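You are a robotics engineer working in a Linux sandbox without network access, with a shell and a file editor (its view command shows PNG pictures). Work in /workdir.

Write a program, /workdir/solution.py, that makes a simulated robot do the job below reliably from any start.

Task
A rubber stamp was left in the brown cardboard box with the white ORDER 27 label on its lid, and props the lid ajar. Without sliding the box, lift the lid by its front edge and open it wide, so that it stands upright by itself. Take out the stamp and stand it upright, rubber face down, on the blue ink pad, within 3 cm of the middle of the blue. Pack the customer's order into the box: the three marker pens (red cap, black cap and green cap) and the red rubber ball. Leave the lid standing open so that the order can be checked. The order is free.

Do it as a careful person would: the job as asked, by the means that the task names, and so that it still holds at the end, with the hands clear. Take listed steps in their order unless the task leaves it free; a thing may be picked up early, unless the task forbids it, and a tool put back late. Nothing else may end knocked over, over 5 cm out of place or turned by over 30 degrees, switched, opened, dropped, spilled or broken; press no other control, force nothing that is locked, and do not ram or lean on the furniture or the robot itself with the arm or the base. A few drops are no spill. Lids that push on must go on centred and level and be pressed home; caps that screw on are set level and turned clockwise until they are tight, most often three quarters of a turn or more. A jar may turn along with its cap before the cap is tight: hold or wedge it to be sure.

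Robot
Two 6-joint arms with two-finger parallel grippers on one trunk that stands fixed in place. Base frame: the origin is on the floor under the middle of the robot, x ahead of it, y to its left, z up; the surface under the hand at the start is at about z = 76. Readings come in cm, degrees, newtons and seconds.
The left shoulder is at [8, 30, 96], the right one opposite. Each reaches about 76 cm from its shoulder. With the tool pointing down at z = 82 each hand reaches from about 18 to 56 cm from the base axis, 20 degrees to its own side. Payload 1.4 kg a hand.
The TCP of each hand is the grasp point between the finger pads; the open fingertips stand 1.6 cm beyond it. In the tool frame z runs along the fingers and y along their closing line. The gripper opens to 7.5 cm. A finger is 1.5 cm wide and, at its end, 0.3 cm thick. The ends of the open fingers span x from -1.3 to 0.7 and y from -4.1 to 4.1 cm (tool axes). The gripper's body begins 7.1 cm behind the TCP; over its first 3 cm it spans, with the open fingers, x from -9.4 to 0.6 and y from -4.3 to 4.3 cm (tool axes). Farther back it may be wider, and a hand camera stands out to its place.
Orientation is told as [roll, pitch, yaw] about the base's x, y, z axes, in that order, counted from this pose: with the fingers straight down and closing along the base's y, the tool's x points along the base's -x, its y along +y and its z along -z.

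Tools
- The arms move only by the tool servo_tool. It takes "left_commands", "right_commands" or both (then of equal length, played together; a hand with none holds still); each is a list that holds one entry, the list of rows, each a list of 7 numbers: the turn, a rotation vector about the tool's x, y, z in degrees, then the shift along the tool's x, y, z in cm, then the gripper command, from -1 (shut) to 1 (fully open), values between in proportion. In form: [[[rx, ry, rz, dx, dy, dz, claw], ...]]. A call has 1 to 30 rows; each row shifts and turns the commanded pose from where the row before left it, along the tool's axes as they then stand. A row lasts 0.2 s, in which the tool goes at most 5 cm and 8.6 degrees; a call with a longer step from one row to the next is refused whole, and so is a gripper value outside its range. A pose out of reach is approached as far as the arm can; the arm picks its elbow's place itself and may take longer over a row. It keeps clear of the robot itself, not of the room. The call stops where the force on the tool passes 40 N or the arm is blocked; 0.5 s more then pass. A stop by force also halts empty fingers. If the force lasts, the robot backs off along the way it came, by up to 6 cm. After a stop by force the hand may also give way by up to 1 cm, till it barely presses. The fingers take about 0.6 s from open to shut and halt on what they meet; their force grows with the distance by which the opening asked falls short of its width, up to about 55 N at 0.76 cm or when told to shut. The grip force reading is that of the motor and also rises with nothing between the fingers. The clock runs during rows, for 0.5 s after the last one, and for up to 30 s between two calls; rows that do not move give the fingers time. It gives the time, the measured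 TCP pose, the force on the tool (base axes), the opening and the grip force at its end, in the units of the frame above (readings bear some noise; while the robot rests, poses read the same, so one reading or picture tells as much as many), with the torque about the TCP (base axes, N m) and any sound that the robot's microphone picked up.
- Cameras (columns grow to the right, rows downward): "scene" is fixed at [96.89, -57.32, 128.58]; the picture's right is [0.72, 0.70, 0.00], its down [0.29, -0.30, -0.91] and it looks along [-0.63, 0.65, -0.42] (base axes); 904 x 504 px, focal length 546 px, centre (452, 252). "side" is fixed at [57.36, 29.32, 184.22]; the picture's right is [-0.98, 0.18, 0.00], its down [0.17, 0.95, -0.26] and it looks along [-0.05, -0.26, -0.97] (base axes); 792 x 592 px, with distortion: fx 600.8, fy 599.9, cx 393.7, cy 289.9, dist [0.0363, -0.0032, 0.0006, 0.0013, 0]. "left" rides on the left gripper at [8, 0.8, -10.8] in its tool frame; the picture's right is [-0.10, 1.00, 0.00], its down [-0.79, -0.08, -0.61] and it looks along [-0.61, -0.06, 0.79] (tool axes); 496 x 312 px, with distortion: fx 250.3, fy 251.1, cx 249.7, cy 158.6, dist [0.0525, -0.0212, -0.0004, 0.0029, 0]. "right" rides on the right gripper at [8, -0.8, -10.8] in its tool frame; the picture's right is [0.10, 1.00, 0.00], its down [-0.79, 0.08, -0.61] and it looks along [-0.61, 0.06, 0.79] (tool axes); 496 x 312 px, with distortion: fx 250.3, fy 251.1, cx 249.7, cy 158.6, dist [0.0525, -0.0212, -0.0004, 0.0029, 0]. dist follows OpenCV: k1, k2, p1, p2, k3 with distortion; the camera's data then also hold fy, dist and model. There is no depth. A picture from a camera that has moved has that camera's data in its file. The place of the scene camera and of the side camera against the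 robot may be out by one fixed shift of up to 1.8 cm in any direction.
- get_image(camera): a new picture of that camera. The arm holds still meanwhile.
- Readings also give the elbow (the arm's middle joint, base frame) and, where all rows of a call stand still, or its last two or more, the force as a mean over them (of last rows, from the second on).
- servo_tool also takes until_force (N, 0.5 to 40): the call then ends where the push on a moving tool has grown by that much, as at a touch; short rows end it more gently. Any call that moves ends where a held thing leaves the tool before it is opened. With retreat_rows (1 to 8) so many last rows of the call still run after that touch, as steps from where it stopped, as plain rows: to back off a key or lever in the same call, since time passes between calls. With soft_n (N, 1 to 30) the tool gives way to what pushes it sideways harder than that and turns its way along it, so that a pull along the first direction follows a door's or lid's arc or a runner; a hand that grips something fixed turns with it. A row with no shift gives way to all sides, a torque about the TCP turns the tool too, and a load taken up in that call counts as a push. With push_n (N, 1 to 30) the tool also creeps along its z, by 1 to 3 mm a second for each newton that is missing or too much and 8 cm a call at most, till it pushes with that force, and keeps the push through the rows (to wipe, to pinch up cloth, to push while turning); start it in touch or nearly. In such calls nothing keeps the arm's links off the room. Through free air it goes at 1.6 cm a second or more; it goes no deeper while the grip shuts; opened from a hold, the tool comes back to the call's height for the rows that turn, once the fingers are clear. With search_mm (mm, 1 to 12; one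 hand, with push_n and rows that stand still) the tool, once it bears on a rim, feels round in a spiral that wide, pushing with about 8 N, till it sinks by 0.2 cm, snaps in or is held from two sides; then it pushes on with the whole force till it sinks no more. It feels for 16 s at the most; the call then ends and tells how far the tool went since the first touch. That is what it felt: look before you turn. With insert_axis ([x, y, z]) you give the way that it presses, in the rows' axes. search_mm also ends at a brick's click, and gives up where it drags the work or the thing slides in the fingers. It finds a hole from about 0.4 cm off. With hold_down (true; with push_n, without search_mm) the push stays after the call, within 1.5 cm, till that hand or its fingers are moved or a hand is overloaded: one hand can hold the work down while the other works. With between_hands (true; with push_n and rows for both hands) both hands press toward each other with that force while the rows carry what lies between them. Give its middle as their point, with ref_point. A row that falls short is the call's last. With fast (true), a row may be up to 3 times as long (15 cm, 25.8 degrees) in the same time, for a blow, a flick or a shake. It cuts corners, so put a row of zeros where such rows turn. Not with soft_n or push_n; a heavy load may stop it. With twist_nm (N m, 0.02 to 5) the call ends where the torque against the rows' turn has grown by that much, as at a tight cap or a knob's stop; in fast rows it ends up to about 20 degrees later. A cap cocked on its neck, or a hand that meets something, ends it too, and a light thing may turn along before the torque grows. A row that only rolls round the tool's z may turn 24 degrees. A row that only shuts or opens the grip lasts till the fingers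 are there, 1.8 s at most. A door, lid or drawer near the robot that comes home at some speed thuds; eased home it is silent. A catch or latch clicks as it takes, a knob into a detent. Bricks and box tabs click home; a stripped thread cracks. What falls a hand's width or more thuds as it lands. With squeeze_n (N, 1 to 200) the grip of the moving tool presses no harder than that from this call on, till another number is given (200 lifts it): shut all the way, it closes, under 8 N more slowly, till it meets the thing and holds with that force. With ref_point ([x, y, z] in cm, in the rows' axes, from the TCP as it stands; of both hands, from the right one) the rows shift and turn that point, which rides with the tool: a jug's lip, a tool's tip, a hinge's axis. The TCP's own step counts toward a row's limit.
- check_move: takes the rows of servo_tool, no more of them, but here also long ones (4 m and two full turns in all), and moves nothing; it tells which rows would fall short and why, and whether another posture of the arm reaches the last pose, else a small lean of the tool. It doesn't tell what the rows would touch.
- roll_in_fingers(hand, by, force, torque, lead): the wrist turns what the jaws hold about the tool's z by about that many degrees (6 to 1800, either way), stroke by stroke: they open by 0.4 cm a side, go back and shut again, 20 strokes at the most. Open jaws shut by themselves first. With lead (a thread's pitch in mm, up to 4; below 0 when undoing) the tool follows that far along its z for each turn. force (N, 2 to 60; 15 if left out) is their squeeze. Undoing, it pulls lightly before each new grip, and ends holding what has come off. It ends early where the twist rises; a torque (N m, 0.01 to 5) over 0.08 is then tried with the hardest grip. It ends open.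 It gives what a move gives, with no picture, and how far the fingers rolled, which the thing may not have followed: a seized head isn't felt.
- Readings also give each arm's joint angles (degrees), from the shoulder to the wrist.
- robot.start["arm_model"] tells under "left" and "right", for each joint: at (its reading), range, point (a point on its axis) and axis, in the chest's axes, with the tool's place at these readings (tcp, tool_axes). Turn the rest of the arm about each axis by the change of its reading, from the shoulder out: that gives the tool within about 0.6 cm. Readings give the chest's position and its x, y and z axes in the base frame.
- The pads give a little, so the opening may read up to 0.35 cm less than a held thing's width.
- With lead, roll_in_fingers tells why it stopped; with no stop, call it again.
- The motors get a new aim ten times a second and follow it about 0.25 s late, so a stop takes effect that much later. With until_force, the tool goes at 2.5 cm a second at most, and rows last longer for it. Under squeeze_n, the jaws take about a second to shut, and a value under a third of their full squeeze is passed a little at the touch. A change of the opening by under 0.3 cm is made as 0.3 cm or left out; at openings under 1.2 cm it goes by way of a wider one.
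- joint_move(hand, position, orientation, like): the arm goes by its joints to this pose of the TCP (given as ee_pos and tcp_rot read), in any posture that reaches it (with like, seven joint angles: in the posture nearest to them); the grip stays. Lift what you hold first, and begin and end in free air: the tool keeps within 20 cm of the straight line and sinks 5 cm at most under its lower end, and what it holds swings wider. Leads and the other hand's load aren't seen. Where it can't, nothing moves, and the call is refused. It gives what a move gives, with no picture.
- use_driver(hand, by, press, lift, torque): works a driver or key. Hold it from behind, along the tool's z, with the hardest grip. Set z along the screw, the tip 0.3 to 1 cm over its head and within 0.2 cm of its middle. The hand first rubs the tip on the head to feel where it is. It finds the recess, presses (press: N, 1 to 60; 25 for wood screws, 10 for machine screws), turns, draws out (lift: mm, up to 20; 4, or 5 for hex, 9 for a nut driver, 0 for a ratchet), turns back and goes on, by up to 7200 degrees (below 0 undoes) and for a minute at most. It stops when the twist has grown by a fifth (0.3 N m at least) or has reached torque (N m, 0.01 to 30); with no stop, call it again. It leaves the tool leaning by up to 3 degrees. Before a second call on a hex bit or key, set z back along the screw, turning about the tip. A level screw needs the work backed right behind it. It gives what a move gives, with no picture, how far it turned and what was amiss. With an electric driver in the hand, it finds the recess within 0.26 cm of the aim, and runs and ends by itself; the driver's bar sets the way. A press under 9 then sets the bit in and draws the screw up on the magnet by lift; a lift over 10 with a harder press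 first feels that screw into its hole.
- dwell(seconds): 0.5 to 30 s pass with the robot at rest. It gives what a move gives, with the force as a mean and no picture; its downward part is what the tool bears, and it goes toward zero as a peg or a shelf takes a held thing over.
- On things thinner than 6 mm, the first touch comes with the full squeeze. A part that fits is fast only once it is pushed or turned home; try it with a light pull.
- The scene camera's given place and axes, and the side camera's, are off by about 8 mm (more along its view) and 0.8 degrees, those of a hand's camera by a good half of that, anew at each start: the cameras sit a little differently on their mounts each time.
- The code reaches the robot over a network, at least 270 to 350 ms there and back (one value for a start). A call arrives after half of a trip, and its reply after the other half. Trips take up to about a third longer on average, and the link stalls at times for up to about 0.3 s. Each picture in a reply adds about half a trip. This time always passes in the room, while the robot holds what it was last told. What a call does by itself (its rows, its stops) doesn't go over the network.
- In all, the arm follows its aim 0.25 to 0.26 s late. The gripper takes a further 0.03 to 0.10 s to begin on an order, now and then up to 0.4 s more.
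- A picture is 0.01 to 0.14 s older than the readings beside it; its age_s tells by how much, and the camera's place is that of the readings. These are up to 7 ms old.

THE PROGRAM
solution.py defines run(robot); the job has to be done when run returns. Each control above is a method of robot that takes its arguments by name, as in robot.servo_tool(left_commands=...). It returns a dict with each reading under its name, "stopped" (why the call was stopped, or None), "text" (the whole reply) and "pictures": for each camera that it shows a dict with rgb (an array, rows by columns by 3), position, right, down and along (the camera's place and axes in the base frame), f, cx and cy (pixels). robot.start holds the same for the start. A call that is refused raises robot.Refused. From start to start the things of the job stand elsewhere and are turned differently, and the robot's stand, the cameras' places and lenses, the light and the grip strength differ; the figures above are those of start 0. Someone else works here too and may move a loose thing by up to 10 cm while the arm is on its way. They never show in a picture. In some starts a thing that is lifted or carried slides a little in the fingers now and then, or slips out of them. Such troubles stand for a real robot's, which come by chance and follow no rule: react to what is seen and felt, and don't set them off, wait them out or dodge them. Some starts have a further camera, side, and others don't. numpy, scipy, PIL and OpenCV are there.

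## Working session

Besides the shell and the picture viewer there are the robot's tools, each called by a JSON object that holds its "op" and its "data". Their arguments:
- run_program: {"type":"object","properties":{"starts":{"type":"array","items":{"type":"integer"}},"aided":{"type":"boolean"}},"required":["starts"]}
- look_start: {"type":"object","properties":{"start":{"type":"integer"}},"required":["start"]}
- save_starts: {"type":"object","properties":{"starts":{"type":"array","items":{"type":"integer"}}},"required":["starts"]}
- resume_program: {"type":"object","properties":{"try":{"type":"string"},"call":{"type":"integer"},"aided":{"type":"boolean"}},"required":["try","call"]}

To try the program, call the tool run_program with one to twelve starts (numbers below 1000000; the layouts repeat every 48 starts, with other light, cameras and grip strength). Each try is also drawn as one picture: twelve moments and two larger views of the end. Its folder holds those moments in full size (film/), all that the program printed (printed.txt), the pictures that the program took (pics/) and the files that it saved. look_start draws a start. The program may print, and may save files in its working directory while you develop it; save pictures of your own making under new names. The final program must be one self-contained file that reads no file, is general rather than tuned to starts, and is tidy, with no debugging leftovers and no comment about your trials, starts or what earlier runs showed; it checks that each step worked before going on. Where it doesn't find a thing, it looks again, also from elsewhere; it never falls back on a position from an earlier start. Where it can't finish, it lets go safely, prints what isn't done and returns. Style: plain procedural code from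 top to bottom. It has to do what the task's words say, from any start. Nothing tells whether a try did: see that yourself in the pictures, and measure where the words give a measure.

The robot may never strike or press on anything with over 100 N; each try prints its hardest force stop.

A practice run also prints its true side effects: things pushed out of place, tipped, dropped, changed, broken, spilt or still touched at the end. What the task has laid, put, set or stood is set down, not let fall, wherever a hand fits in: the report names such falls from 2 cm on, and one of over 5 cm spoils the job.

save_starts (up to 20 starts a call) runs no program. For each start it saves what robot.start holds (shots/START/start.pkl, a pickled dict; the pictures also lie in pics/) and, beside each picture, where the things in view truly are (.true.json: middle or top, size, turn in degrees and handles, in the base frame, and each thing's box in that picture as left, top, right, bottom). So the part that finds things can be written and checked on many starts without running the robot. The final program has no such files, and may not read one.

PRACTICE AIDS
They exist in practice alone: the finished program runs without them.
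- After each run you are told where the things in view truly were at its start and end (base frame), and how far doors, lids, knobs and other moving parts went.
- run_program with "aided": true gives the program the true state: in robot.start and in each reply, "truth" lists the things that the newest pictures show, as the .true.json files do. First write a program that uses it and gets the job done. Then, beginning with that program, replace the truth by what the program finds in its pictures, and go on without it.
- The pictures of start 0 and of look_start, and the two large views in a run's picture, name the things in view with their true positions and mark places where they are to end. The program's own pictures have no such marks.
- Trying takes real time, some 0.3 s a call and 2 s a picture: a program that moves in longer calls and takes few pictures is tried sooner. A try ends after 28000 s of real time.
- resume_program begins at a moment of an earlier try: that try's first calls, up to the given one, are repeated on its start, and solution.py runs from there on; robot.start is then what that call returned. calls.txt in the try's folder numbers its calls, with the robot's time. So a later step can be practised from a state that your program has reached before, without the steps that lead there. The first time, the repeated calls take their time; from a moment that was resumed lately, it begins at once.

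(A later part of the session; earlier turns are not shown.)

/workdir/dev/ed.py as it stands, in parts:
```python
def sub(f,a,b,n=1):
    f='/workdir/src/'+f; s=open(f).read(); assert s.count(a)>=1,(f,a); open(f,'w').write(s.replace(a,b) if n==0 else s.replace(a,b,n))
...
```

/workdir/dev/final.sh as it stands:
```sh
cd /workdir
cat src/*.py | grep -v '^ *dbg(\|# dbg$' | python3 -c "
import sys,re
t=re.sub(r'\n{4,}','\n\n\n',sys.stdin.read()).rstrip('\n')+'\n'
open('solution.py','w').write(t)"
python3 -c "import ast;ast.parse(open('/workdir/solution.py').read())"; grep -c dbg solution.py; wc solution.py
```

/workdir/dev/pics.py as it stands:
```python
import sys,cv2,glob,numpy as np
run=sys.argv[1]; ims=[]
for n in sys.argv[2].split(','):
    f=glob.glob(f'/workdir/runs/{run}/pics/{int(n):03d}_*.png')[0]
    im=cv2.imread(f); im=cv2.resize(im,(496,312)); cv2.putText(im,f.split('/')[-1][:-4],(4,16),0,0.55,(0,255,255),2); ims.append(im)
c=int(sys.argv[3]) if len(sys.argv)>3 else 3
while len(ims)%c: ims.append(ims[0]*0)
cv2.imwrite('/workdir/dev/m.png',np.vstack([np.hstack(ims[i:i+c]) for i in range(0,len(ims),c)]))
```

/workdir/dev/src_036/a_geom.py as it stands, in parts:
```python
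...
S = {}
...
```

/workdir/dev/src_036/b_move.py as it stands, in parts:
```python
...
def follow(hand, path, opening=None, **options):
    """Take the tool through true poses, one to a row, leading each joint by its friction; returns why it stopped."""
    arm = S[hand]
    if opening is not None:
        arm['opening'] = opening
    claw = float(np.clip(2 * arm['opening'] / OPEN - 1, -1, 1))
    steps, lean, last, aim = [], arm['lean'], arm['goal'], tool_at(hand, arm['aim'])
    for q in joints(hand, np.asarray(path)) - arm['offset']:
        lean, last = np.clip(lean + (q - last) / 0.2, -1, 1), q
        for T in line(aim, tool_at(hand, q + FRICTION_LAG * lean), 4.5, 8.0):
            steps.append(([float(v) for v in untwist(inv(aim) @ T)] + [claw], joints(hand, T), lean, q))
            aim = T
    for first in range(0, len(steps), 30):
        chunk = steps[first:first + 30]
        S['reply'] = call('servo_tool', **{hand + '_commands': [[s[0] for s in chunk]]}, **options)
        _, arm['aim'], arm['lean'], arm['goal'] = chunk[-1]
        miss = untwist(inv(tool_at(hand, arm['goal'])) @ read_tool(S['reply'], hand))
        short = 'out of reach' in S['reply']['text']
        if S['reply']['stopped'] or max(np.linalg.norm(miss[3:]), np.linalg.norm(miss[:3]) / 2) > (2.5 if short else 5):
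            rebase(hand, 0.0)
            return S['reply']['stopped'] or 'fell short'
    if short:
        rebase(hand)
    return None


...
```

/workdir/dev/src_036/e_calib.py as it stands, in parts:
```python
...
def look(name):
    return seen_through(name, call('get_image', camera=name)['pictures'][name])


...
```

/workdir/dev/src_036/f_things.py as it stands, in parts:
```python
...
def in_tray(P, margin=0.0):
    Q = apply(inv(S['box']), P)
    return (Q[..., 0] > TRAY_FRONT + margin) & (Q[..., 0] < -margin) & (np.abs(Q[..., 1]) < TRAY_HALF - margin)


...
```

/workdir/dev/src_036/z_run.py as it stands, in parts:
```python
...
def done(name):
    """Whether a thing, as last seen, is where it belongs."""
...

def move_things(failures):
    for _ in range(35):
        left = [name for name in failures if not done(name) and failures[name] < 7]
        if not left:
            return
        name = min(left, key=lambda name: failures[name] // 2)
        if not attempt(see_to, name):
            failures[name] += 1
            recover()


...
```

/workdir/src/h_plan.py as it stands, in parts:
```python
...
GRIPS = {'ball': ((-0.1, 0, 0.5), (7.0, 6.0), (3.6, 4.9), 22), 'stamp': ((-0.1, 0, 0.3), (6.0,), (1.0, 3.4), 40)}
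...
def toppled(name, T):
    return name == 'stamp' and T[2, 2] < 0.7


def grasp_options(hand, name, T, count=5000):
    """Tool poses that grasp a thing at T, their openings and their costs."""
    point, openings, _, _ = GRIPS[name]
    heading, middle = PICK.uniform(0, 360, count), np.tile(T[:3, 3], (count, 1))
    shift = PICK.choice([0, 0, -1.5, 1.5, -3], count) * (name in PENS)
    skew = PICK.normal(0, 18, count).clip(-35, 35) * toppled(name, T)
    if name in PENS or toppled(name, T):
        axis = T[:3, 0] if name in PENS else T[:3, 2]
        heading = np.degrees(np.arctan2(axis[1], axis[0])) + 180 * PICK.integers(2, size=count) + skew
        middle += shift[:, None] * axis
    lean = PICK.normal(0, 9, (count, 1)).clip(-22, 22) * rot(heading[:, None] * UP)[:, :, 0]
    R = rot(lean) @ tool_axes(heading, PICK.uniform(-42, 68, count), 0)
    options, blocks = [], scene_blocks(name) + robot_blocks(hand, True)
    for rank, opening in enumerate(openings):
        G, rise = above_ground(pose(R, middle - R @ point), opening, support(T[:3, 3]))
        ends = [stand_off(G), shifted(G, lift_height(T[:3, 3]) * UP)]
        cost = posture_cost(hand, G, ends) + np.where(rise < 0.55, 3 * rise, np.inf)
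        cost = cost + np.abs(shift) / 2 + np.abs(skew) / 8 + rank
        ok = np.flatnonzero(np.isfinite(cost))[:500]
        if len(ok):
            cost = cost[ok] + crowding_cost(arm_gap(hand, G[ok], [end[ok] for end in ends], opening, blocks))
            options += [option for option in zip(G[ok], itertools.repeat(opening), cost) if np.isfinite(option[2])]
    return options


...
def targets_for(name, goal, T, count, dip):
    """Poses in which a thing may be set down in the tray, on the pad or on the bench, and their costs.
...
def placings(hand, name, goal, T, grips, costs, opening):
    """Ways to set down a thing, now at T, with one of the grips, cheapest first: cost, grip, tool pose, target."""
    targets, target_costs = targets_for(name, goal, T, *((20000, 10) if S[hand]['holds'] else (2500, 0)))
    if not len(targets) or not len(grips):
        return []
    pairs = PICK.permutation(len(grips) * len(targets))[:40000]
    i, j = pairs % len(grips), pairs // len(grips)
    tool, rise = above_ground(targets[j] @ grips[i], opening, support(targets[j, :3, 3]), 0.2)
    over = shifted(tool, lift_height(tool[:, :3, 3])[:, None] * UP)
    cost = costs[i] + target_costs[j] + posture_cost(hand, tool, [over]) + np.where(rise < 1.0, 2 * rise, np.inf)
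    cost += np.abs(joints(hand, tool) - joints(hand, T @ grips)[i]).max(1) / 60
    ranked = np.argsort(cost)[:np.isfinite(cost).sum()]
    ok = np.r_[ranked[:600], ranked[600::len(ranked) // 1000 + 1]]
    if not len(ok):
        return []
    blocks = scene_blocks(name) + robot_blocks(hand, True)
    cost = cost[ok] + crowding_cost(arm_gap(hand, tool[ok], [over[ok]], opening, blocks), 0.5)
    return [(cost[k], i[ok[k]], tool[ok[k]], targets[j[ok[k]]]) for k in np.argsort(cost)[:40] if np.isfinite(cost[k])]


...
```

```bash
cd /workdir; grep -E "\] (plan|place|closed)|Setback|trouble" runs/041_start263/out.txt | cut -c1-120 | head -70
```

```text
[74 211s] plan stamp left pad 13.51 6.0 tilt 66.5
[84 253s] plan stamp left pad 11.47 6.0 tilt 66.14
[90 284s] closed 3.0 40.0 tips 5.2
[111 342s] plan stamp left pad 10.86 6.0 tilt 66.81
[124 389s] plan stamp left pad 9.45 6.0 tilt 64.92
[131 413s] closed 2.97 39.1 tips 5.14
[142 445s] plan ball right tray 7.58 7.0 tilt 44.94
[151 470s] closed 4.1 20.2 tips 1.01
[172 517s] plan ball right tray 9.56 7.0 tilt 48.52
[181 541s] closed 4.09 17.8 tips 0.82
[183 544s] place ball tray 4.31 [-11.58 -14.35   6.61   2.34] tilt 39.36
[198 588s] plan red pen right tray 5.47 4.4 tilt 41.09
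[207 613s] closed 1.58 28.7 tips 0.08
[209 615s] place red pen tray 2.87 [ -2.44 -13.88  -1.3    0.99] tilt 42.16
[227 666s] plan black pen right tray 13.27 4.4 tilt 47.03
[238 706s] plan black pen left bench 18.17 4.4 tilt 14.35
[250 745s] closed 1.58 26.8 tips -0.16
[252 748s] place black pen bench 6.15 [-120.53  -24.84   20.02    0.79] tilt 13.28
[265 776s] plan black pen right tray 7.62 4.4 tilt 29.49
[274 798s] closed 1.58 27.6 tips 0.0
[276 801s] place black pen tray 4.03 [-177.43  -13.53   -5.08    0.99] tilt 29.7
[278 808s] place black pen tray 3.86 [177.51 -13.    -4.7    1.02] tilt 56.45
[280 812s] place black pen tray 3.13 [179.36 -14.07  -4.95   0.99] tilt 26.7
[294 847s] plan green pen right tray 11.75 4.4 tilt 29.63
[302 869s] closed 1.57 27.8 tips -0.11
[323 916s] plan green pen right tray 13.04 4.4 tilt 31.19
[332 939s] closed 1.57 27.6 tips -0.06
[334 942s] place green pen tray 8.69 [ -1.64 -14.44   2.29   0.99] tilt 31.49
[393 1128s] plan stamp right bench 62.78 6.0 tilt 51.04
[399 1150s] closed 3.19 39.3 tips 0.64
[401 1154s] place stamp bench 23.66 [  8.85 -28.73  11.78   1.41] tilt 37.21
[423 1221s] plan stamp left pad 1.85 6.0 tilt 12.01
[427 1234s] plan stamp left pad 1.84 6.0 tilt 11.58
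[433 1258s] closed 0.0 16.9 tips 4.29
[445 1296s] plan stamp left bench 25.47 6.0 tilt 23.03
[452 1329s] closed 2.95 39.3 tips 0.36
[454 1331s] place stamp bench 11.53 [-38.67 -27.51  15.34   1.41] tilt 23.16
[471 1384s] plan stamp left pad 6.58 6.0 tilt 22.28
[478 1410s] closed 3.0 38.5 tips 0.3
[480 1412s] place stamp pad 21.21 [107.96 -25.08  49.32   7.76] tilt 59.85
```

```bash
cd /workdir && awk '/^\[20[5-9] /,/^\[23[0-9] /' runs/041_start263/out.txt | cut -c1-150 | head -30; ls runs/041_start263/pics | grep png | sed 's/.png//; s/right/R/; s/left/L/; s/scene/c/; s/side/s/; s/_//' | awk '$1+0>235 && $1+0<275' | tr '\n' ' '; sed -n '205,228p' runs/041_start263/calls.txt | sed 's/servo_tool/S/; s/get_image/I/; s/ s / /' | tr '\n' ';'
```

```text
[205 609s] at [0.08 0.12 0.18]
[207 613s] closed 1.58 28.7 tips 0.08
[209 615s] grip red pen 1.57 [-0.8  0.   0. ] [1.04 0.21 0.43 0.95] [0.59 0.36 0.5  0.  ]
[209 615s] place red pen tray 2.87 [ -2.44 -13.88  -1.3    0.99] tilt 42.16
[211 622s] grip red pen 1.57 [ 0.2  1.  15. ] [0.99 0.64 0.8  0.  ] [0.6  0.29 0.57 0.  ]
[212 622s] tray side 0 [0.92 0.12 0.18] [1.22 0.57 0.99 0.72]
[215 630s] STOPPED stopped in row 3 (right hand): the arm was blocked; the commanded pose is now the measured one
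[217 636s] down [1.12 0.23 2.19]
[223 648s] find green pen right (([ 49.6 -29.5 76.9]) 1 ([1.75 0.75 1.   0.78]))
[223 648s] find ball right (([61.2 -3.7 78.4]) -6 ([1.74 1.   1.   1.  ]))
[223 648s] find red pen right (([ 63.8 -11.2 77.1]) -6 ([1.4  0.82 0.87 0.78]))
[226 659s] find black pen left (([55.7 14.5 76.9]) -116 ([1.73 1.   0.99 1.  ]))
[226 659s] find ball left (([61.  -3.9 78.4]) -5 ([1.86 0.67 1.   1.  ]))
[227 666s] plan black pen right tray 13.27 4.4 tilt 47.03
[229 686s] find black pen right (([56.2 14.7 76.9]) -120 ([1.63 1.   0.93 1.  ]))
[231 692s] find black pen right (([56.6 14.8 76.9]) -116 ([1.61 1.   0.87 1.  ]))
238R 241R 243R 248R 250R 251s 263R 266L 270R 272R 205 609.0 S;206 610.4 S;207 612.7 S;208 615.3 S;209 615.6 I;210 621.7 S;211 622.0 I;212 622.8 I;213 627.2 S;214 629.9 S;215 631.9 S;216 633.7 S;217 635.6 S;218 637.0 S;219 638.4 dwell;220 642.6 S;221 644.5 S;222 647.8 S;223 648.1 I;224 653.8 S;225 659.4 S;226 659.8 I;227 666.2 S;228 686.5 S;
```

```bash
cd /workdir && grep -E "red pen|STOPPED|stamp" runs/041_start263/out.txt | awk '{n=substr($1,2)+0} n>=128 && n<=520' | grep -vE "plan|place" | cut -c1-125 | head -70
```

```text
[129 405s] find stamp left (([62.8 -9.5 82.4]) -91 ([1.72 0.29 0.85 0.45]))
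[132 413s] STOPPED stopped in row 11 (left hand): the held thing left the tool; the commanded pose is now the measured one
[141 438s] find red pen left (([45.6 12.5 76.9]) -1 ([1.74 1.   1.   1.  ]))
[156 475s] STOPPED stopped in row 1 (right hand): the force on the tool changed by as much as was asked; the commanded pose n
[171 512s] find red pen left (([45.6 12.4 76.9]) -2 ([1.74 1.   1.   1.  ]))
[197 581s] find red pen left (([45.7 12.4 76.9]) -2 ([1.74 1.   1.   1.  ]))
[200 595s] find red pen right (([46.1 12.8 76.9]) 1 ([1.74 1.   1.   1.  ]))
[202 602s] find red pen right (([47.2 12.6 76.9]) 1 ([1.73 1.   0.99 1.  ]))
[204 605s] find red pen right (([47.8 12.4 76.9]) -3 ([1.59 1.   0.85 1.  ]))
[209 615s] grip red pen 1.57 [-0.8  0.   0. ] [1.04 0.21 0.43 0.95] [0.59 0.36 0.5  0.  ]
[211 622s] grip red pen 1.57 [ 0.2  1.  15. ] [0.99 0.64 0.8  0.  ] [0.6  0.29 0.57 0.  ]
[215 630s] STOPPED stopped in row 3 (right hand): the arm was blocked; the commanded pose is now the measured one
[223 648s] find red pen right (([ 63.8 -11.2 77.1]) -6 ([1.4  0.82 0.87 0.78]))
[291 836s] find red pen right (([ 63.4 -10.1 77.1]) 2 ([1.5  1.   0.83 0.8 ]))
[293 842s] find red pen right (([ 64.1 -10.2 77.1]) 4 ([1.59 1.   0.85 1.  ]))
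[348 971s] find red pen right (([ 64.4 -10.7 77.1]) -7 ([1.57 1.   0.87 0.99]))
[355 992s] find stamp right (([53.3 -1.2 82.4]) 88 ([1.24 0.84 0.8  0.45]))
[357 1000s] find stamp side (([69.3 -8.8 82.4]) -13 ([1.41 1.   0.8  0.74]))
[360 1014s] find red pen right (([ 63.3 -10.4 77.1]) 4 ([1.59 0.68 0.9  0.45]))
[360 1014s] find stamp right (([71.2 -9.1 77.7]) 88 ([1.27 1.   0.78 0.61]))
[361 1024s] TROUBLE see_to no way to bring the stamp to the pad
[370 1044s] find red pen right (([ 63.4 -10.2 77.1]) 3 ([1.72 0.86 0.92 1.  ]))
[370 1044s] find stamp right (([70.  -8.1 77.7]) 100 ([1.2  1.   0.67 0.73]))
[370 1044s] find stamp right (([64.3 -8.4 77.7]) 90 ([1.26 0.97 0.63 0.83]))
[372 1057s] find red pen right (([ 63.9 -14.1 77.1]) 4 ([1.51 0.71 0.7  0.67]))
[372 1057s] find stamp right (([70.6 -9.3 77.7]) 151 ([1.44 1.   0.83 0.75]))
[373 1068s] TROUBLE see_to no way to bring the stamp to the pad
[382 1088s] find red pen right (([ 62.7 -10.  77.1]) 6 ([1.6  0.89 0.97 1.  ]))
[382 1088s] find stamp right (([70.9 -9.5 77.7]) 77 ([1.37 1.   0.88 0.62]))
[383 1098s] TROUBLE see_to no way to bring the stamp to the pad
[392 1118s] find red pen right (([62.6 -9.8 77.1]) 7 ([1.78 0.89 1.   1.  ]))
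[392 1118s] find stamp right (([70.7 -9.5 77.7]) 82 ([1.44 1.   0.85 0.74]))
[395 1134s] find red pen right (([62.5 -9.1 77.1]) 10 ([1.37 0.54 0.5  0.36]))
[395 1134s] find stamp right (([71.2 -9.2 77.7]) 85 ([1.48 0.93 0.75 0.87]))
[397 1141s] find red pen right (([61.9 -9.  77.1]) 6 ([1.23 0.61 0.46 0.54]))
[397 1141s] find stamp right (([71.6 -9.  77.7]) -43 ([1.46 0.96 0.87 0.78]))
[401 1154s] grip stamp 3.19 [0.  0.2 0. ] [1.13 0.77 0.68 0.5 ] [0.99 0.77 0.62 0.23]
[404 1164s] grip stamp 3.18 [-0.4  0.4 12. ] [1.19 0.78 0.78 0.46] [0.92 0.73 0.57 0.18]
[418 1194s] find red pen left (([ 61.7 -11.3 77.1]) 8 ([0.64 0.68 0.15 0.  ]))
[418 1194s] find red pen left (([58.  -7.1 77.1]) 25 ([1.15 0.5  0.93 0.67]))
[418 1194s] find stamp left (([46.2 4.2 82.2]) -66 ([1.55 1.   0.96 0.69]))
[422 1210s] find red pen left (([ 62.  -11.3 77.1]) 10 ([0.58 0.75 0.19 0.  ]))
[422 1210s] find red pen left (([57.8 -7.2 77.1]) 22 ([1.2  0.54 0.93 0.78]))
[422 1210s] find stamp left (([46.5 4.9 82.2]) -76 ([1.58 1.   0.84 1.  ]))
[425 1227s] find stamp left (([46.6 2.6 77.5]) 12 ([1.38 0.88 0.97 0.57]))
[427 1234s] find stamp left (([45.4 4.2 82.2]) 119 ([1.51 1.   0.9  0.75]))
[429 1241s] find stamp left (([46.9 2.9 77.5]) 13 ([1.53 1.   0.96 0.62]))
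[431 1249s] find stamp left (([46.4 2.9 77.5]) 13 ([1.51 0.91 0.95 0.75]))
[433 1258s] TROUBLE see_to the fingers have missed the stamp
[444 1284s] find red pen left (([ 62.6 -11.1 77.1]) 10 ([0.23 1.   0.19 0.  ]))
[444 1284s] find red pen left (([58.4 -6.8 77.1]) 30 ([1.08 0.64 0.7  0.45]))
[444 1284s] find stamp left (([46.8 2.6 77.5]) 14 ([1.67 1.   0.97 1.  ]))
[447 1312s] find stamp left (([46.7 2.4 77.5]) 11 ([1.82 0.75 0.98 1.  ]))
[450 1321s] find stamp left (([46.8 2.3 77.5]) 12 ([1.73 1.   0.99 1.  ]))
[454 1331s] grip stamp 2.95 [0.  0.2 0. ] [1.33 0.74 0.96 0.5 ] [1.27 0.71 0.91 0.5 ]
[456 1337s] grip stamp 2.95 [0.2 0.  0. ] [1.32 0.75 0.94 0.5 ] [1.24 0.71 0.86 0.5 ]
[466 1355s] find red pen left (([ 61.8 -11.3 77.1]) 8 ([0.31 1.   0.27 0.  ]))
[466 1355s] find red pen left (([55.4 -8.2 77.1]) -160 ([1.11 0.54 0.9  0.45]))
[466 1355s] find stamp left (([47.8 5.9 77.5]) -49 ([1.7  1.   0.96 1.  ]))
[470 1372s] find red pen left (([ 61.9 -11.1 77.1]) 3 ([0.29 1.   0.25 0.  ]))
[470 1372s] find red pen left (([55.6 -7.9 77.1]) -158 ([1.1  0.5  0.91 0.45]))
[470 1372s] find stamp left (([47.8 6.  77.5]) -51 ([1.7  1.   0.96 1.  ]))
[474 1393s] find stamp left (([47.8 5.9 77.5]) -49 ([1.73 1.   0.99 1.  ]))
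[476 1402s] find stamp left (([47.8 5.9 77.5]) -49 ([1.69 1.   0.95 1.  ]))
[480 1412s] grip stamp 3.0 [0. 0. 0.] [1.52 0.76 0.98 1.  ] [1.52 0.76 0.98 1.  ]
[483 1425s] grip stamp 3.0 [0. 0. 0.] [1.51 0.76 0.99 0.95] [1.51 0.76 0.99 0.95]
[496 1451s] find stamp left (([50.4 39.6 83.9]) 110 ([1.74 1.   1.   1.  ]))
[499 1459s] find stamp left (([50.4 39.8 83.9]) 110 ([1.74 1.   1.   1.  ]))
[501 1466s] find stamp left (([50.5 39.7 83.9]) 99 ([1.66 1.   0.97 0.88]))
[505 1481s] find red pen right (([62.  -9.  77.1]) 12 ([0.2  1.   0.16 0.  ]))
```

```bash
cd /workdir && ls runs/041_start263/pics | grep png | sed 's/.png//; s/right/R/; s/left/L/; s/scene/c/; s/side/s/; s/_//' | awk '$1+0>440 && $1+0<500' | tr '\n' ' '; N=$(ls runs/041_start263/pics | grep png | awk '$1+0>450 && $1+0<500' | head -9 | sed 's/_.*//' | tr '\n' ',' | sed 's/,$//'); python3 dev/pics.py 041_start263 $N 3
```

```text
444R 446R 450R 453R 468L 470L 472L 475L 477L 479L 481L 493L 495L 498L 
```

View /workdir/dev/m.png

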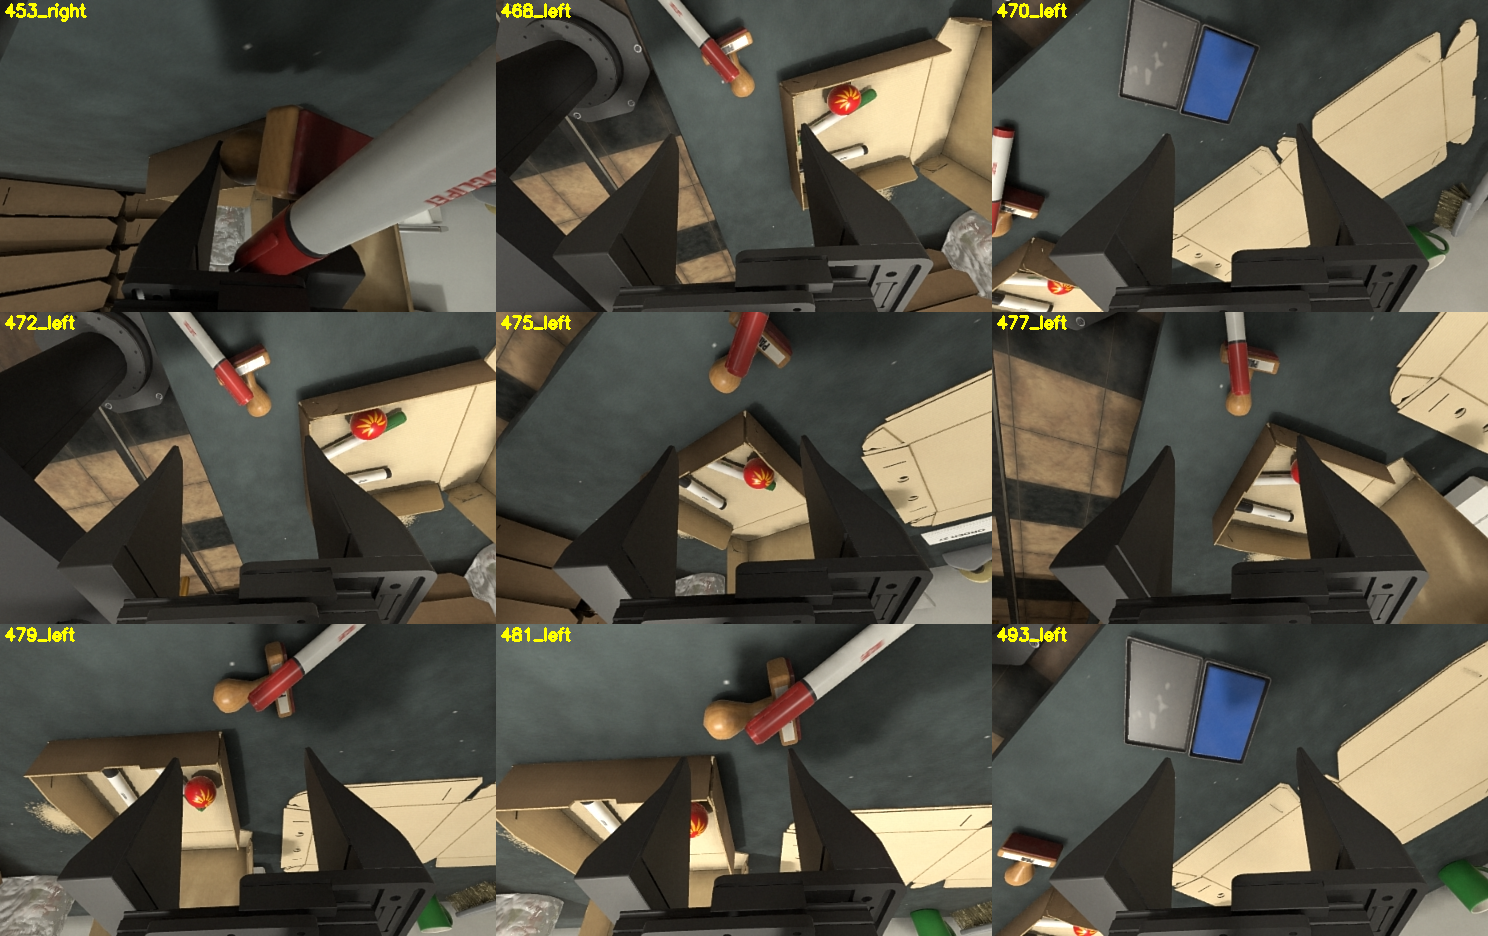

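```bash
cd /workdir && cat > /tmp/e2.py <<'EOF'
exec(open('/workdir/dev/ed.py').read())
sub('z_run.py','''def move_things(failures):
    for _ in range(35):
        left = [name for name in failures if not done(name) and failures[name] < 7]
        if not left:
            return
        name = min(left, key=lambda name: failures[name] // 2)
''','''def in_the_way(name):
    """Whether a thing may hinder the packing, because its place is not known or it is the stamp in the tray."""
    return name not in S['things'] or (name == 'stamp' and in_tray(S['things'][name][:3, 3]))


def move_things(failures):
    for _ in range(35):
        left = [name for name in failures if not done(name) and failures[name] < 7]
        if not left:
            return
        name = min(left, key=lambda name: failures[name] // (5 if in_the_way(name) else 2))
''')
sub('h_plan.py','''def grasp_options(hand, name, T, count=5000):
    """Tool poses that grasp a thing at T, their openings and their costs."""
    point, openings, _, _ = GRIPS[name]
''','''def grasp_options(hand, name, T):
    """Tool poses that grasp a thing at T, their openings and their costs."""
    point, openings, _, _ = GRIPS[name]
    count = 30000 if toppled(name, T) and in_tray(T[:3, 3]) else 5000
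''')
sub('h_plan.py','''    targets, target_costs = targets_for(name, goal, T, *((20000, 10) if S[hand]['holds'] else (2500, 0)))
''','''    count = 20000 if S[hand]['holds'] or len(grips) < 20 else 2500
    targets, target_costs = targets_for(name, goal, T, count, 10 if S[hand]['holds'] else 0)
''')
EOF
python3 /tmp/e2.py; export OMP_NUM_THREADS=1 OPENBLAS_NUM_THREADS=1; python3 dev/t42.py src 0 > /tmp/a0 & python3 dev/t42.py src 1 > /tmp/a1; wait; cat /tmp/a0 /tmp/a1
```

```text
-13 -3 knob 15 r>bench* 42 l>pad 9 7s
-14 3 knob 106 l>pad 18 8s
-19 5 knob 105 FAIL(grasps [0, 0], bench [0, 0]) 4s
-17 -1 knob -80 r>bench 27 l>pad 2 9s
-20 2 knob -127 r>bench* 52 l>pad 15 9s
-14 -2 knob -91 r>bench 24 l>pad 2 7s
-9 3 knob 144 FAIL(grasps [0, 0], bench [0, 0]) 4s
-13 -2 knob -41 r>bench* 49 l>pad 9 6s
-12 0 knob 112 r>bench* 48 l>pad 9 7s
-14 -2 knob 51 r>bench* 42 l>pad 8 10s
-10 -4 knob 134 FAIL(grasps [0, 0], bench [0, 0]) 2s
-20 5 knob -167 r>bench 34 l>pad 2 4s
-17 -5 knob 162 r>bench* 30 l>pad 8 7s
-11 -4 knob -71 r>bench 32 l>pad 2 7s
-15 6 knob 52 r>bench* 43 l>pad 9 11s
-10 -3 knob 62 r>bench* 67 l>pad 28 14s
-11 -1 knob 108 r>bench* 50 l>pad 10 6s
-21 4 knob 104 FAIL(grasps [0, 0], bench [0, 0]) 4s
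-17 4 knob 109 r>bench* 53 l>pad 11 10s
-19 -3 knob -180 FAIL(grasps [147, 0], bench [28, 0]) 5s
-18 -0 knob -97 r>bench 27 l>pad 2 7s
-9 3 knob 105 FAIL(grasps [0, 0], bench [0, 0]) 2s
-15 -5 knob -135 r>bench* 39 l>pad 10 5s
-12 2 knob -120 FAIL(grasps [0, 0], bench [0, 0]) 2s
-20 2 knob -143 FAIL(grasps [2, 0], bench [9, 0]) 4s
-14 -3 knob -148 r>bench 25 l>pad 2 7s
-15 0 knob -89 r>bench 33 l>pad 3 3s
-19 4 knob 156 r>bench 32 l>pad 3 3s
```

```bash
cd /workdir && sh dev/final.sh && grep -n -i "dbg\|debug\|pickle\|open(" solution.py; awk 'length>120' solution.py | wc -l; wc -l solution.py; diff solution.py dev/solution_036.py
```

```text
0
 2131 13337 96613 solution.py
0
2131 solution.py
1437c1437
< def grasp_options(hand, name, T):
---
> def grasp_options(hand, name, T, count=5000):
1440d1439
<     count = 30000 if toppled(name, T) and in_tray(T[:3, 3]) else 5000
1490,1491c1489,1490
<     A pen may go down with one end first, and if need be the stamp with one edge, by up to dip degrees.
<     A toppled stamp may be laid down again, best with its knob towards the robot, from where it can be stood up."""
---
>     A pen may go down with one end first, by up to dip degrees. A toppled stamp may be laid down again,
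>     best with its knob towards the robot, from where it can be stood up."""
1502c1501
<     pitch = PICK.uniform(-dip, dip, count) * (PICK.random(count) < 0.5) * (name != 'ball') * (rest == 0)
---
>     pitch = PICK.uniform(-dip, dip, count) * (PICK.random(count) < 0.5) * (name in PENS)
1510,1513c1509,1511
<         aslant = rot(pitch[:, None] * rot(PICK.uniform(0, 180, (count, 1)) * UP)[:, :, 0])
<         R, P = aslant @ R @ rot(180 * PICK.integers(2, size=(count, 1)) * UP), P + KNOB_HEIGHT * aslant[:, :, 2]
<         cost = cost + (rest > 0) * (12 + 10 * R[:, 0, 2]) + 1.5 * np.abs(pitch)
<     P[:, 2] = support(P) + heights[rest] + (5.85 if name in PENS else 1.5) * np.abs(np.sin(np.radians(pitch)))
---
>         R = R @ rot(180 * PICK.integers(2, size=(count, 1)) * UP)
>         cost = cost + (rest > 0) * (12 + 10 * R[:, 0, 2])
>     P[:, 2] = support(P) + heights[rest] + 5.85 * np.abs(np.sin(np.radians(pitch)))
1525,1526c1523
<     count = 20000 if S[hand]['holds'] or len(grips) < 20 else 2500
<     targets, target_costs = targets_for(name, goal, T, count, 10 if S[hand]['holds'] else 0)
---
>     targets, target_costs = targets_for(name, goal, T, *((20000, 10) if S[hand]['holds'] else (2500, 0)))
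1982c1979
<     """Set the load down right where it is. The joints' friction can feel like a touch, so go on while it sinks."""
---
>     """Set the load down right where it is."""
1984,1989c1981,1982
<     low = shifted(T, (support(T[:3, 3]) - underside(hand, T)) * UP)
<     for limit in (12, 16, 20, 24, 24, 24):
<         height = where(hand)[2, 3]
<         stopped = follow(hand, line(aimed(hand), low, 0.5), until_force=limit)
<         if not stopped or where(hand)[2, 3] < low[2, 3] + 0.4 or (limit > 12 and height - where(hand)[2, 3] < 0.2):
<             break
---
>     drop = underside(hand, T) - support(T[:3, 3])
>     follow(hand, line(T, shifted(T, -drop * UP), 0.5), until_force=12)
2071,2075d2063
< def in_the_way(name):
<     """Whether a thing may hinder the packing, because its place is not known or it is the stamp in the tray."""
<     return name not in S['things'] or (name == 'stamp' and in_tray(S['things'][name][:3, 3]))
< 
< 
2081c2069
<         name = min(left, key=lambda name: failures[name] // (5 if in_the_way(name) else 2))
---
>         name = min(left, key=lambda name: failures[name] // 2)
```

{"op": "run_program", "data": {"starts": [275,277,278,279,280,281,282,283,284,285,286,287]}}

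```text
start 275: the program ran to its end; ended at 565 s after 220 calls; force stops 0; side effects: none; picture: runs/042_start275/film.png
truly, at the start (base frame, cm): box lid middle [55.3, -10.0, 82.3], turned to 7.7 degrees (shut 0.0, open 98.0); ink pad top [45.8, 40.5, 77.4], turned -167.0 degrees; marker pen middle [37.0, 12.0, 76.9], turned 0.0 degrees; marker pen middle [47.0, 14.0, 76.9], turned -115.0 degrees; marker pen middle [41.0, -30.0, 76.9], turned 0.0 degrees; rubber ball middle [30.6, 28.4, 78.2], turned 162.0 degrees; ink pad middle [46.6, 37.0, 76.8], turned -167.0 degrees; lid right flap middle [57.8, 25.9, 76.1], turned to 0.0 degrees (shut 73.0, open 0.0); lid right flap middle [58.3, 25.4, 76.3], turned to 0.0 degrees (shut 73.0, open 0.0); lid right back tab middle [58.4, 40.2, 76.3], turned to 0.0 degrees (shut 88.0, open 0.0); lid right back tab middle [58.1, 40.7, 76.1], turned to 0.0 degrees (shut 88.0, open 0.0); order box middle [54.9, -10.0, 78.9], turned 0.0 degrees; lid right corner tab middle [57.7, 12.3, 76.1], turned to 0.0 degrees (shut 85.0, open 0.0); lid right corner tab middle [58.3, 11.8, 76.3], turned to 0.0 degrees (shut 85.0, open 0.0); tray right flap middle [59.0, 56.0, 76.3], turned to -0.0 degrees (shut 90.0, open 0.0); tray right flap middle [58.8, 56.5, 76.1], turned to 0.0 degrees (shut 90.0, open 0.0)
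truly, at the end (base frame, cm): box lid middle [72.7, -10.0, 87.6], turned to 96.4 degrees (shut 0.0, open 98.0); rubber stamp middle [45.9, 40.5, 81.3], turned 7.0 degrees; ink pad top [45.8, 40.5, 77.4], turned -167.0 degrees; marker pen middle [53.6, -11.3, 77.1], turned -2.0 degrees; order box tray top [55.0, -10.0, 76.2], turned 0.0 degrees; marker pen middle [52.4, -14.6, 77.1], turned -177.0 degrees; marker pen middle [58.9, -7.7, 77.1], turned 1.0 degrees; rubber ball middle [50.1, -4.7, 78.4], turned 177.0 degrees; ink pad middle [46.6, 37.0, 76.8], turned -167.0 degrees; box lid middle [41.9, -64.4, 93.6], turned to -0.0 degrees (shut 0.0, open 98.0); box lid middle [42.1, -65.3, 100.1], turned to -0.0 degrees (shut 0.0, open 98.0); box lid middle [42.0, -65.3, 87.2], turned to -0.0 degrees (shut 0.0, open 98.0); box lid middle [41.6, -63.4, 112.9], turned to -0.0 degrees (shut 0.0, open 98.0); order box middle [55.0, -10.0, 78.9], turned 0.0 degrees; lid right back tab middle [58.1, 40.7, 76.1], turned to 0.0 degrees (shut 88.0, open 0.0); lid right back tab middle [58.4, 40.2, 76.3], turned to 0.0 degrees (shut 88.0, open 0.0)
truly, parts that move: box lid turns from 0 (shut) to 98 (open) degrees: 7.7 at the start, 7.7 to 97.2 on the way, 96.4 at the end; lid right flap turns from 73 (shut) to 0 (open) degrees: 0 at the start, 0 to 0 on the way, 0 at the end; lid right flap turns from 73 (shut) to 0 (open) degrees: 0 at the start, 0 to 0 on the way, 0 at the end; lid right back tab turns from 88 (shut) to 0 (open) degrees: 0 at the start, 0 to 0 on the way, 0 at the end; lid right back tab turns from 88 (shut) to 0 (open) degrees: 0 at the start, 0 to 0 on the way, 0 at the end; lid right corner tab turns from 85 (shut) to 0 (open) degrees: 0 at the start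, 0 to 0 on the way, 0 at the end; lid right corner tab turns from 85 (shut) to 0 (open) degrees: 0 at the start, 0 to 0 on the way, 0 at the end; tray right flap turns from 90 (shut) to 0 (open) degrees: -0 at the start, -0 to -0 on the way, -0 at the end
The lid stands open, the stamp is on the pad and the order is packed.

start 277: the program ran to its end; ended at 586 s after 222 calls; force stops 0; side effects: none; picture: runs/042_start277/film.png
truly, at the start (base frame, cm): box lid middle [60.3, -5.0, 82.3], turned to 7.7 degrees (shut 0.0, open 98.0); ink pad top [54.3, 41.1, 77.4], turned 0.0 degrees; marker pen middle [42.0, 17.0, 76.9], turned 0.0 degrees; marker pen middle [52.0, 19.0, 76.9], turned -115.0 degrees; marker pen middle [46.0, -25.0, 76.9], turned 0.0 degrees; rubber ball middle [35.1, 36.1, 78.2], turned -39.0 degrees; ink pad middle [54.3, 44.7, 76.8], turned 0.0 degrees; lid right flap middle [62.8, 30.9, 76.1], turned to 0.0 degrees (shut 73.0, open 0.0); lid right flap middle [63.3, 30.4, 76.3], turned to 0.0 degrees (shut 73.0, open 0.0); lid right corner tab middle [62.7, 17.3, 76.1], turned to 0.0 degrees (shut 85.0, open 0.0); lid right corner tab middle [63.3, 16.8, 76.3], turned to 0.0 degrees (shut 85.0, open 0.0); box lid middle [46.9, -59.4, 93.6], turned to -0.0 degrees (shut 0.0, open 98.0); lid right back tab middle [63.4, 45.2, 76.3], turned to 0.0 degrees (shut 88.0, open 0.0); lid right back tab middle [63.1, 45.7, 76.1], turned to 0.0 degrees (shut 88.0, open 0.0); box lid middle [47.0, -60.3, 87.2], turned to -0.0 degrees (shut 0.0, open 98.0); box lid middle [47.2, -59.6, 80.8], turned to -0.0 degrees (shut 0.0, open 98.0)
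truly, at the end (base frame, cm): box lid middle [77.9, -5.0, 87.4], turned to 97.8 degrees (shut 0.0, open 98.0); rubber stamp middle [54.5, 41.5, 81.3], turned -8.0 degrees; ink pad top [54.3, 41.1, 77.4], turned 0.0 degrees; marker pen middle [57.7, -6.3, 77.1], turned 2.0 degrees; order box tray top [60.0, -5.0, 76.2], turned 0.0 degrees; marker pen middle [59.8, -9.5, 77.1], turned -177.0 degrees; marker pen middle [58.1, -3.1, 77.1], turned -1.0 degrees; rubber ball middle [57.7, 1.6, 78.4], turned -116.0 degrees; box lid middle [46.9, -59.4, 93.6], turned to -0.0 degrees (shut 0.0, open 98.0); box lid middle [47.1, -60.3, 100.1], turned to -0.0 degrees (shut 0.0, open 98.0); takeaway box middle [46.6, -59.4, 91.8], turned 177.0 degrees; takeaway box middle [46.7, -60.3, 98.2], turned 176.0 degrees; takeaway box middle [46.3, -58.4, 111.1], turned 176.0 degrees; ink pad middle [54.3, 44.7, 76.8], turned 0.0 degrees; box lid middle [47.0, -60.3, 87.2], turned to -0.0 degrees (shut 0.0, open 98.0); box lid middle [46.8, -60.8, 106.5], turned to -0.0 degrees (shut 0.0, open 98.0)
truly, parts that move: box lid turns from 0 (shut) to 98 (open) degrees: 7.7 at the start, 7.7 to 7.7 on the way, 7.7 at the end; lid right flap turns from 73 (shut) to 0 (open) degrees: 0 at the start, 0 to 0 on the way, 0 at the end; lid right flap turns from 73 (shut) to 0 (open) degrees: 0 at the start, 0 to 0 on the way, 0 at the end; lid right corner tab turns from 85 (shut) to 0 (open) degrees: 0 at the start, 0 to 0 on the way, 0 at the end; lid right corner tab turns from 85 (shut) to 0 (open) degrees: 0 at the start, 0 to 0 on the way, 0 at the end; box lid turns from 0 (shut) to 98 (open) degrees: -0 at the start, -0 to -0 on the way, -0 at the end; lid right back tab turns from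 88 (shut) to 0 (open) degrees: 0 at the start, 0 to 0 on the way, 0 at the end; lid right back tab turns from 88 (shut) to 0 (open) degrees: 0 at the start, 0 to 0 on the way, 0 at the end
The lid stands open, the stamp is on the pad and the order is packed.

start 278: the program ran to its end; ended at 593 s after 216 calls; force stops 0; side effects: none; picture: runs/042_start278/film.png
truly, at the start (base frame, cm): box lid middle [55.3, -10.0, 82.3], turned to 7.7 degrees (shut 0.0, open 98.0); ink pad top [45.0, 36.1, 77.4], turned 59.0 degrees; marker pen middle [37.0, 12.0, 76.9], turned 0.0 degrees; marker pen middle [47.0, 14.0, 76.9], turned -115.0 degrees; marker pen middle [41.0, -30.0, 76.9], turned 0.0 degrees; rubber ball middle [31.8, 23.2, 78.2], turned 114.0 degrees; ink pad middle [41.9, 38.0, 76.8], turned 59.0 degrees; lid right flap middle [57.8, 25.9, 76.1], turned to 0.0 degrees (shut 73.0, open 0.0); lid right flap middle [58.3, 25.4, 76.3], turned to 0.0 degrees (shut 73.0, open 0.0); lid right back tab middle [58.4, 40.2, 76.3], turned to 0.0 degrees (shut 88.0, open 0.0); order box middle [54.9, -10.0, 78.9], turned 0.0 degrees; lid right corner tab middle [57.7, 12.3, 76.1], turned to 0.0 degrees (shut 85.0, open 0.0); lid right corner tab middle [58.3, 11.8, 76.3], turned to 0.0 degrees (shut 85.0, open 0.0); tray right flap middle [59.0, 56.0, 76.3], turned to -0.0 degrees (shut 90.0, open 0.0); tray right flap middle [58.8, 56.5, 76.1], turned to 0.0 degrees (shut 90.0, open 0.0); box lid middle [42.0, -65.3, 87.2], turned to -0.0 degrees (shut 0.0, open 98.0)
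truly, at the end (base frame, cm): box lid middle [71.7, -10.0, 88.0], turned to 91.9 degrees (shut 0.0, open 98.0); rubber stamp middle [45.4, 36.4, 81.3], turned 54.0 degrees; ink pad top [45.0, 36.1, 77.4], turned 59.0 degrees; marker pen middle [52.4, -11.5, 77.1], turned 0.0 degrees; marker pen middle [52.8, -15.0, 77.1], turned -179.0 degrees; marker pen middle [53.7, -8.6, 77.1], turned 1.0 degrees; rubber ball middle [51.1, -4.6, 78.4], turned 100.0 degrees; ink pad middle [41.9, 38.0, 76.8], turned 59.0 degrees; box lid middle [41.9, -64.4, 93.6], turned to -0.0 degrees (shut 0.0, open 98.0); box lid middle [42.1, -65.3, 100.1], turned to -0.0 degrees (shut 0.0, open 98.0); box lid middle [41.6, -63.4, 112.9], turned to -0.0 degrees (shut 0.0, open 98.0); box lid middle [41.8, -65.8, 106.5], turned to -0.0 degrees (shut 0.0, open 98.0); box lid middle [42.0, -65.3, 87.2], turned to -0.0 degrees (shut 0.0, open 98.0); takeaway box middle [41.4, -62.7, 117.5], turned 177.0 degrees; box lid middle [42.2, -64.6, 80.8], turned to -0.0 degrees (shut 0.0, open 98.0); order box middle [54.9, -10.0, 78.9], turned 0.0 degrees
truly, parts that move: box lid turns from 0 (shut) to 98 (open) degrees: 7.7 at the start, 7.7 to 92.4 on the way, 91.9 at the end; lid right flap turns from 73 (shut) to 0 (open) degrees: 0 at the start, 0 to 0 on the way, 0 at the end; lid right flap turns from 73 (shut) to 0 (open) degrees: 0 at the start, 0 to 0 on the way, 0 at the end; lid right back tab turns from 88 (shut) to 0 (open) degrees: 0 at the start, 0 to 0 on the way, 0 at the end; lid right corner tab turns from 85 (shut) to 0 (open) degrees: 0 at the start, 0 to 0 on the way, 0 at the end; lid right corner tab turns from 85 (shut) to 0 (open) degrees: 0 at the start, 0 to 0 on the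 way, 0 at the end; tray right flap turns from 90 (shut) to 0 (open) degrees: -0 at the start, -0 to -0 on the way, -0 at the end; tray right flap turns from 90 (shut) to 0 (open) degrees: 0 at the start, 0 to 0 on the way, 0 at the end
The lid stands open, the stamp is on the pad and the order is packed.

start 279: the program ran to its end; ended at 672 s after 231 calls; force stops 0; side effects: none; picture: runs/042_start279/film.png
truly, at the start (base frame, cm): box lid middle [65.3, -10.0, 82.3], turned to 7.7 degrees (shut 0.0, open 98.0); ink pad top [57.4, 30.0, 77.4], turned 1.0 degrees; marker pen middle [47.0, 12.0, 76.9], turned 0.0 degrees; marker pen middle [57.0, 14.0, 76.9], turned -115.0 degrees; marker pen middle [51.0, -30.0, 76.9], turned 0.0 degrees; rubber ball middle [42.0, 26.3, 78.2], turned 36.0 degrees; ink pad middle [57.3, 33.6, 76.8], turned 1.0 degrees; lid right flap middle [67.8, 25.9, 76.1], turned to 0.0 degrees (shut 73.0, open 0.0); lid right flap middle [68.3, 25.4, 76.3], turned to 0.0 degrees (shut 73.0, open 0.0); order box middle [64.9, -10.0, 78.9], turned 0.0 degrees; lid right back tab middle [68.1, 40.7, 76.1], turned to 0.0 degrees (shut 88.0, open 0.0); lid right back tab middle [68.4, 40.2, 76.3], turned to 0.0 degrees (shut 88.0, open 0.0); lid right corner tab middle [67.7, 12.3, 76.1], turned to 0.0 degrees (shut 85.0, open 0.0); lid right corner tab middle [68.3, 11.8, 76.3], turned to 0.0 degrees (shut 85.0, open 0.0); box lid middle [51.9, -64.4, 93.6], turned to -0.0 degrees (shut 0.0, open 98.0); takeaway box middle [51.6, -64.4, 91.8], turned 177.0 degrees
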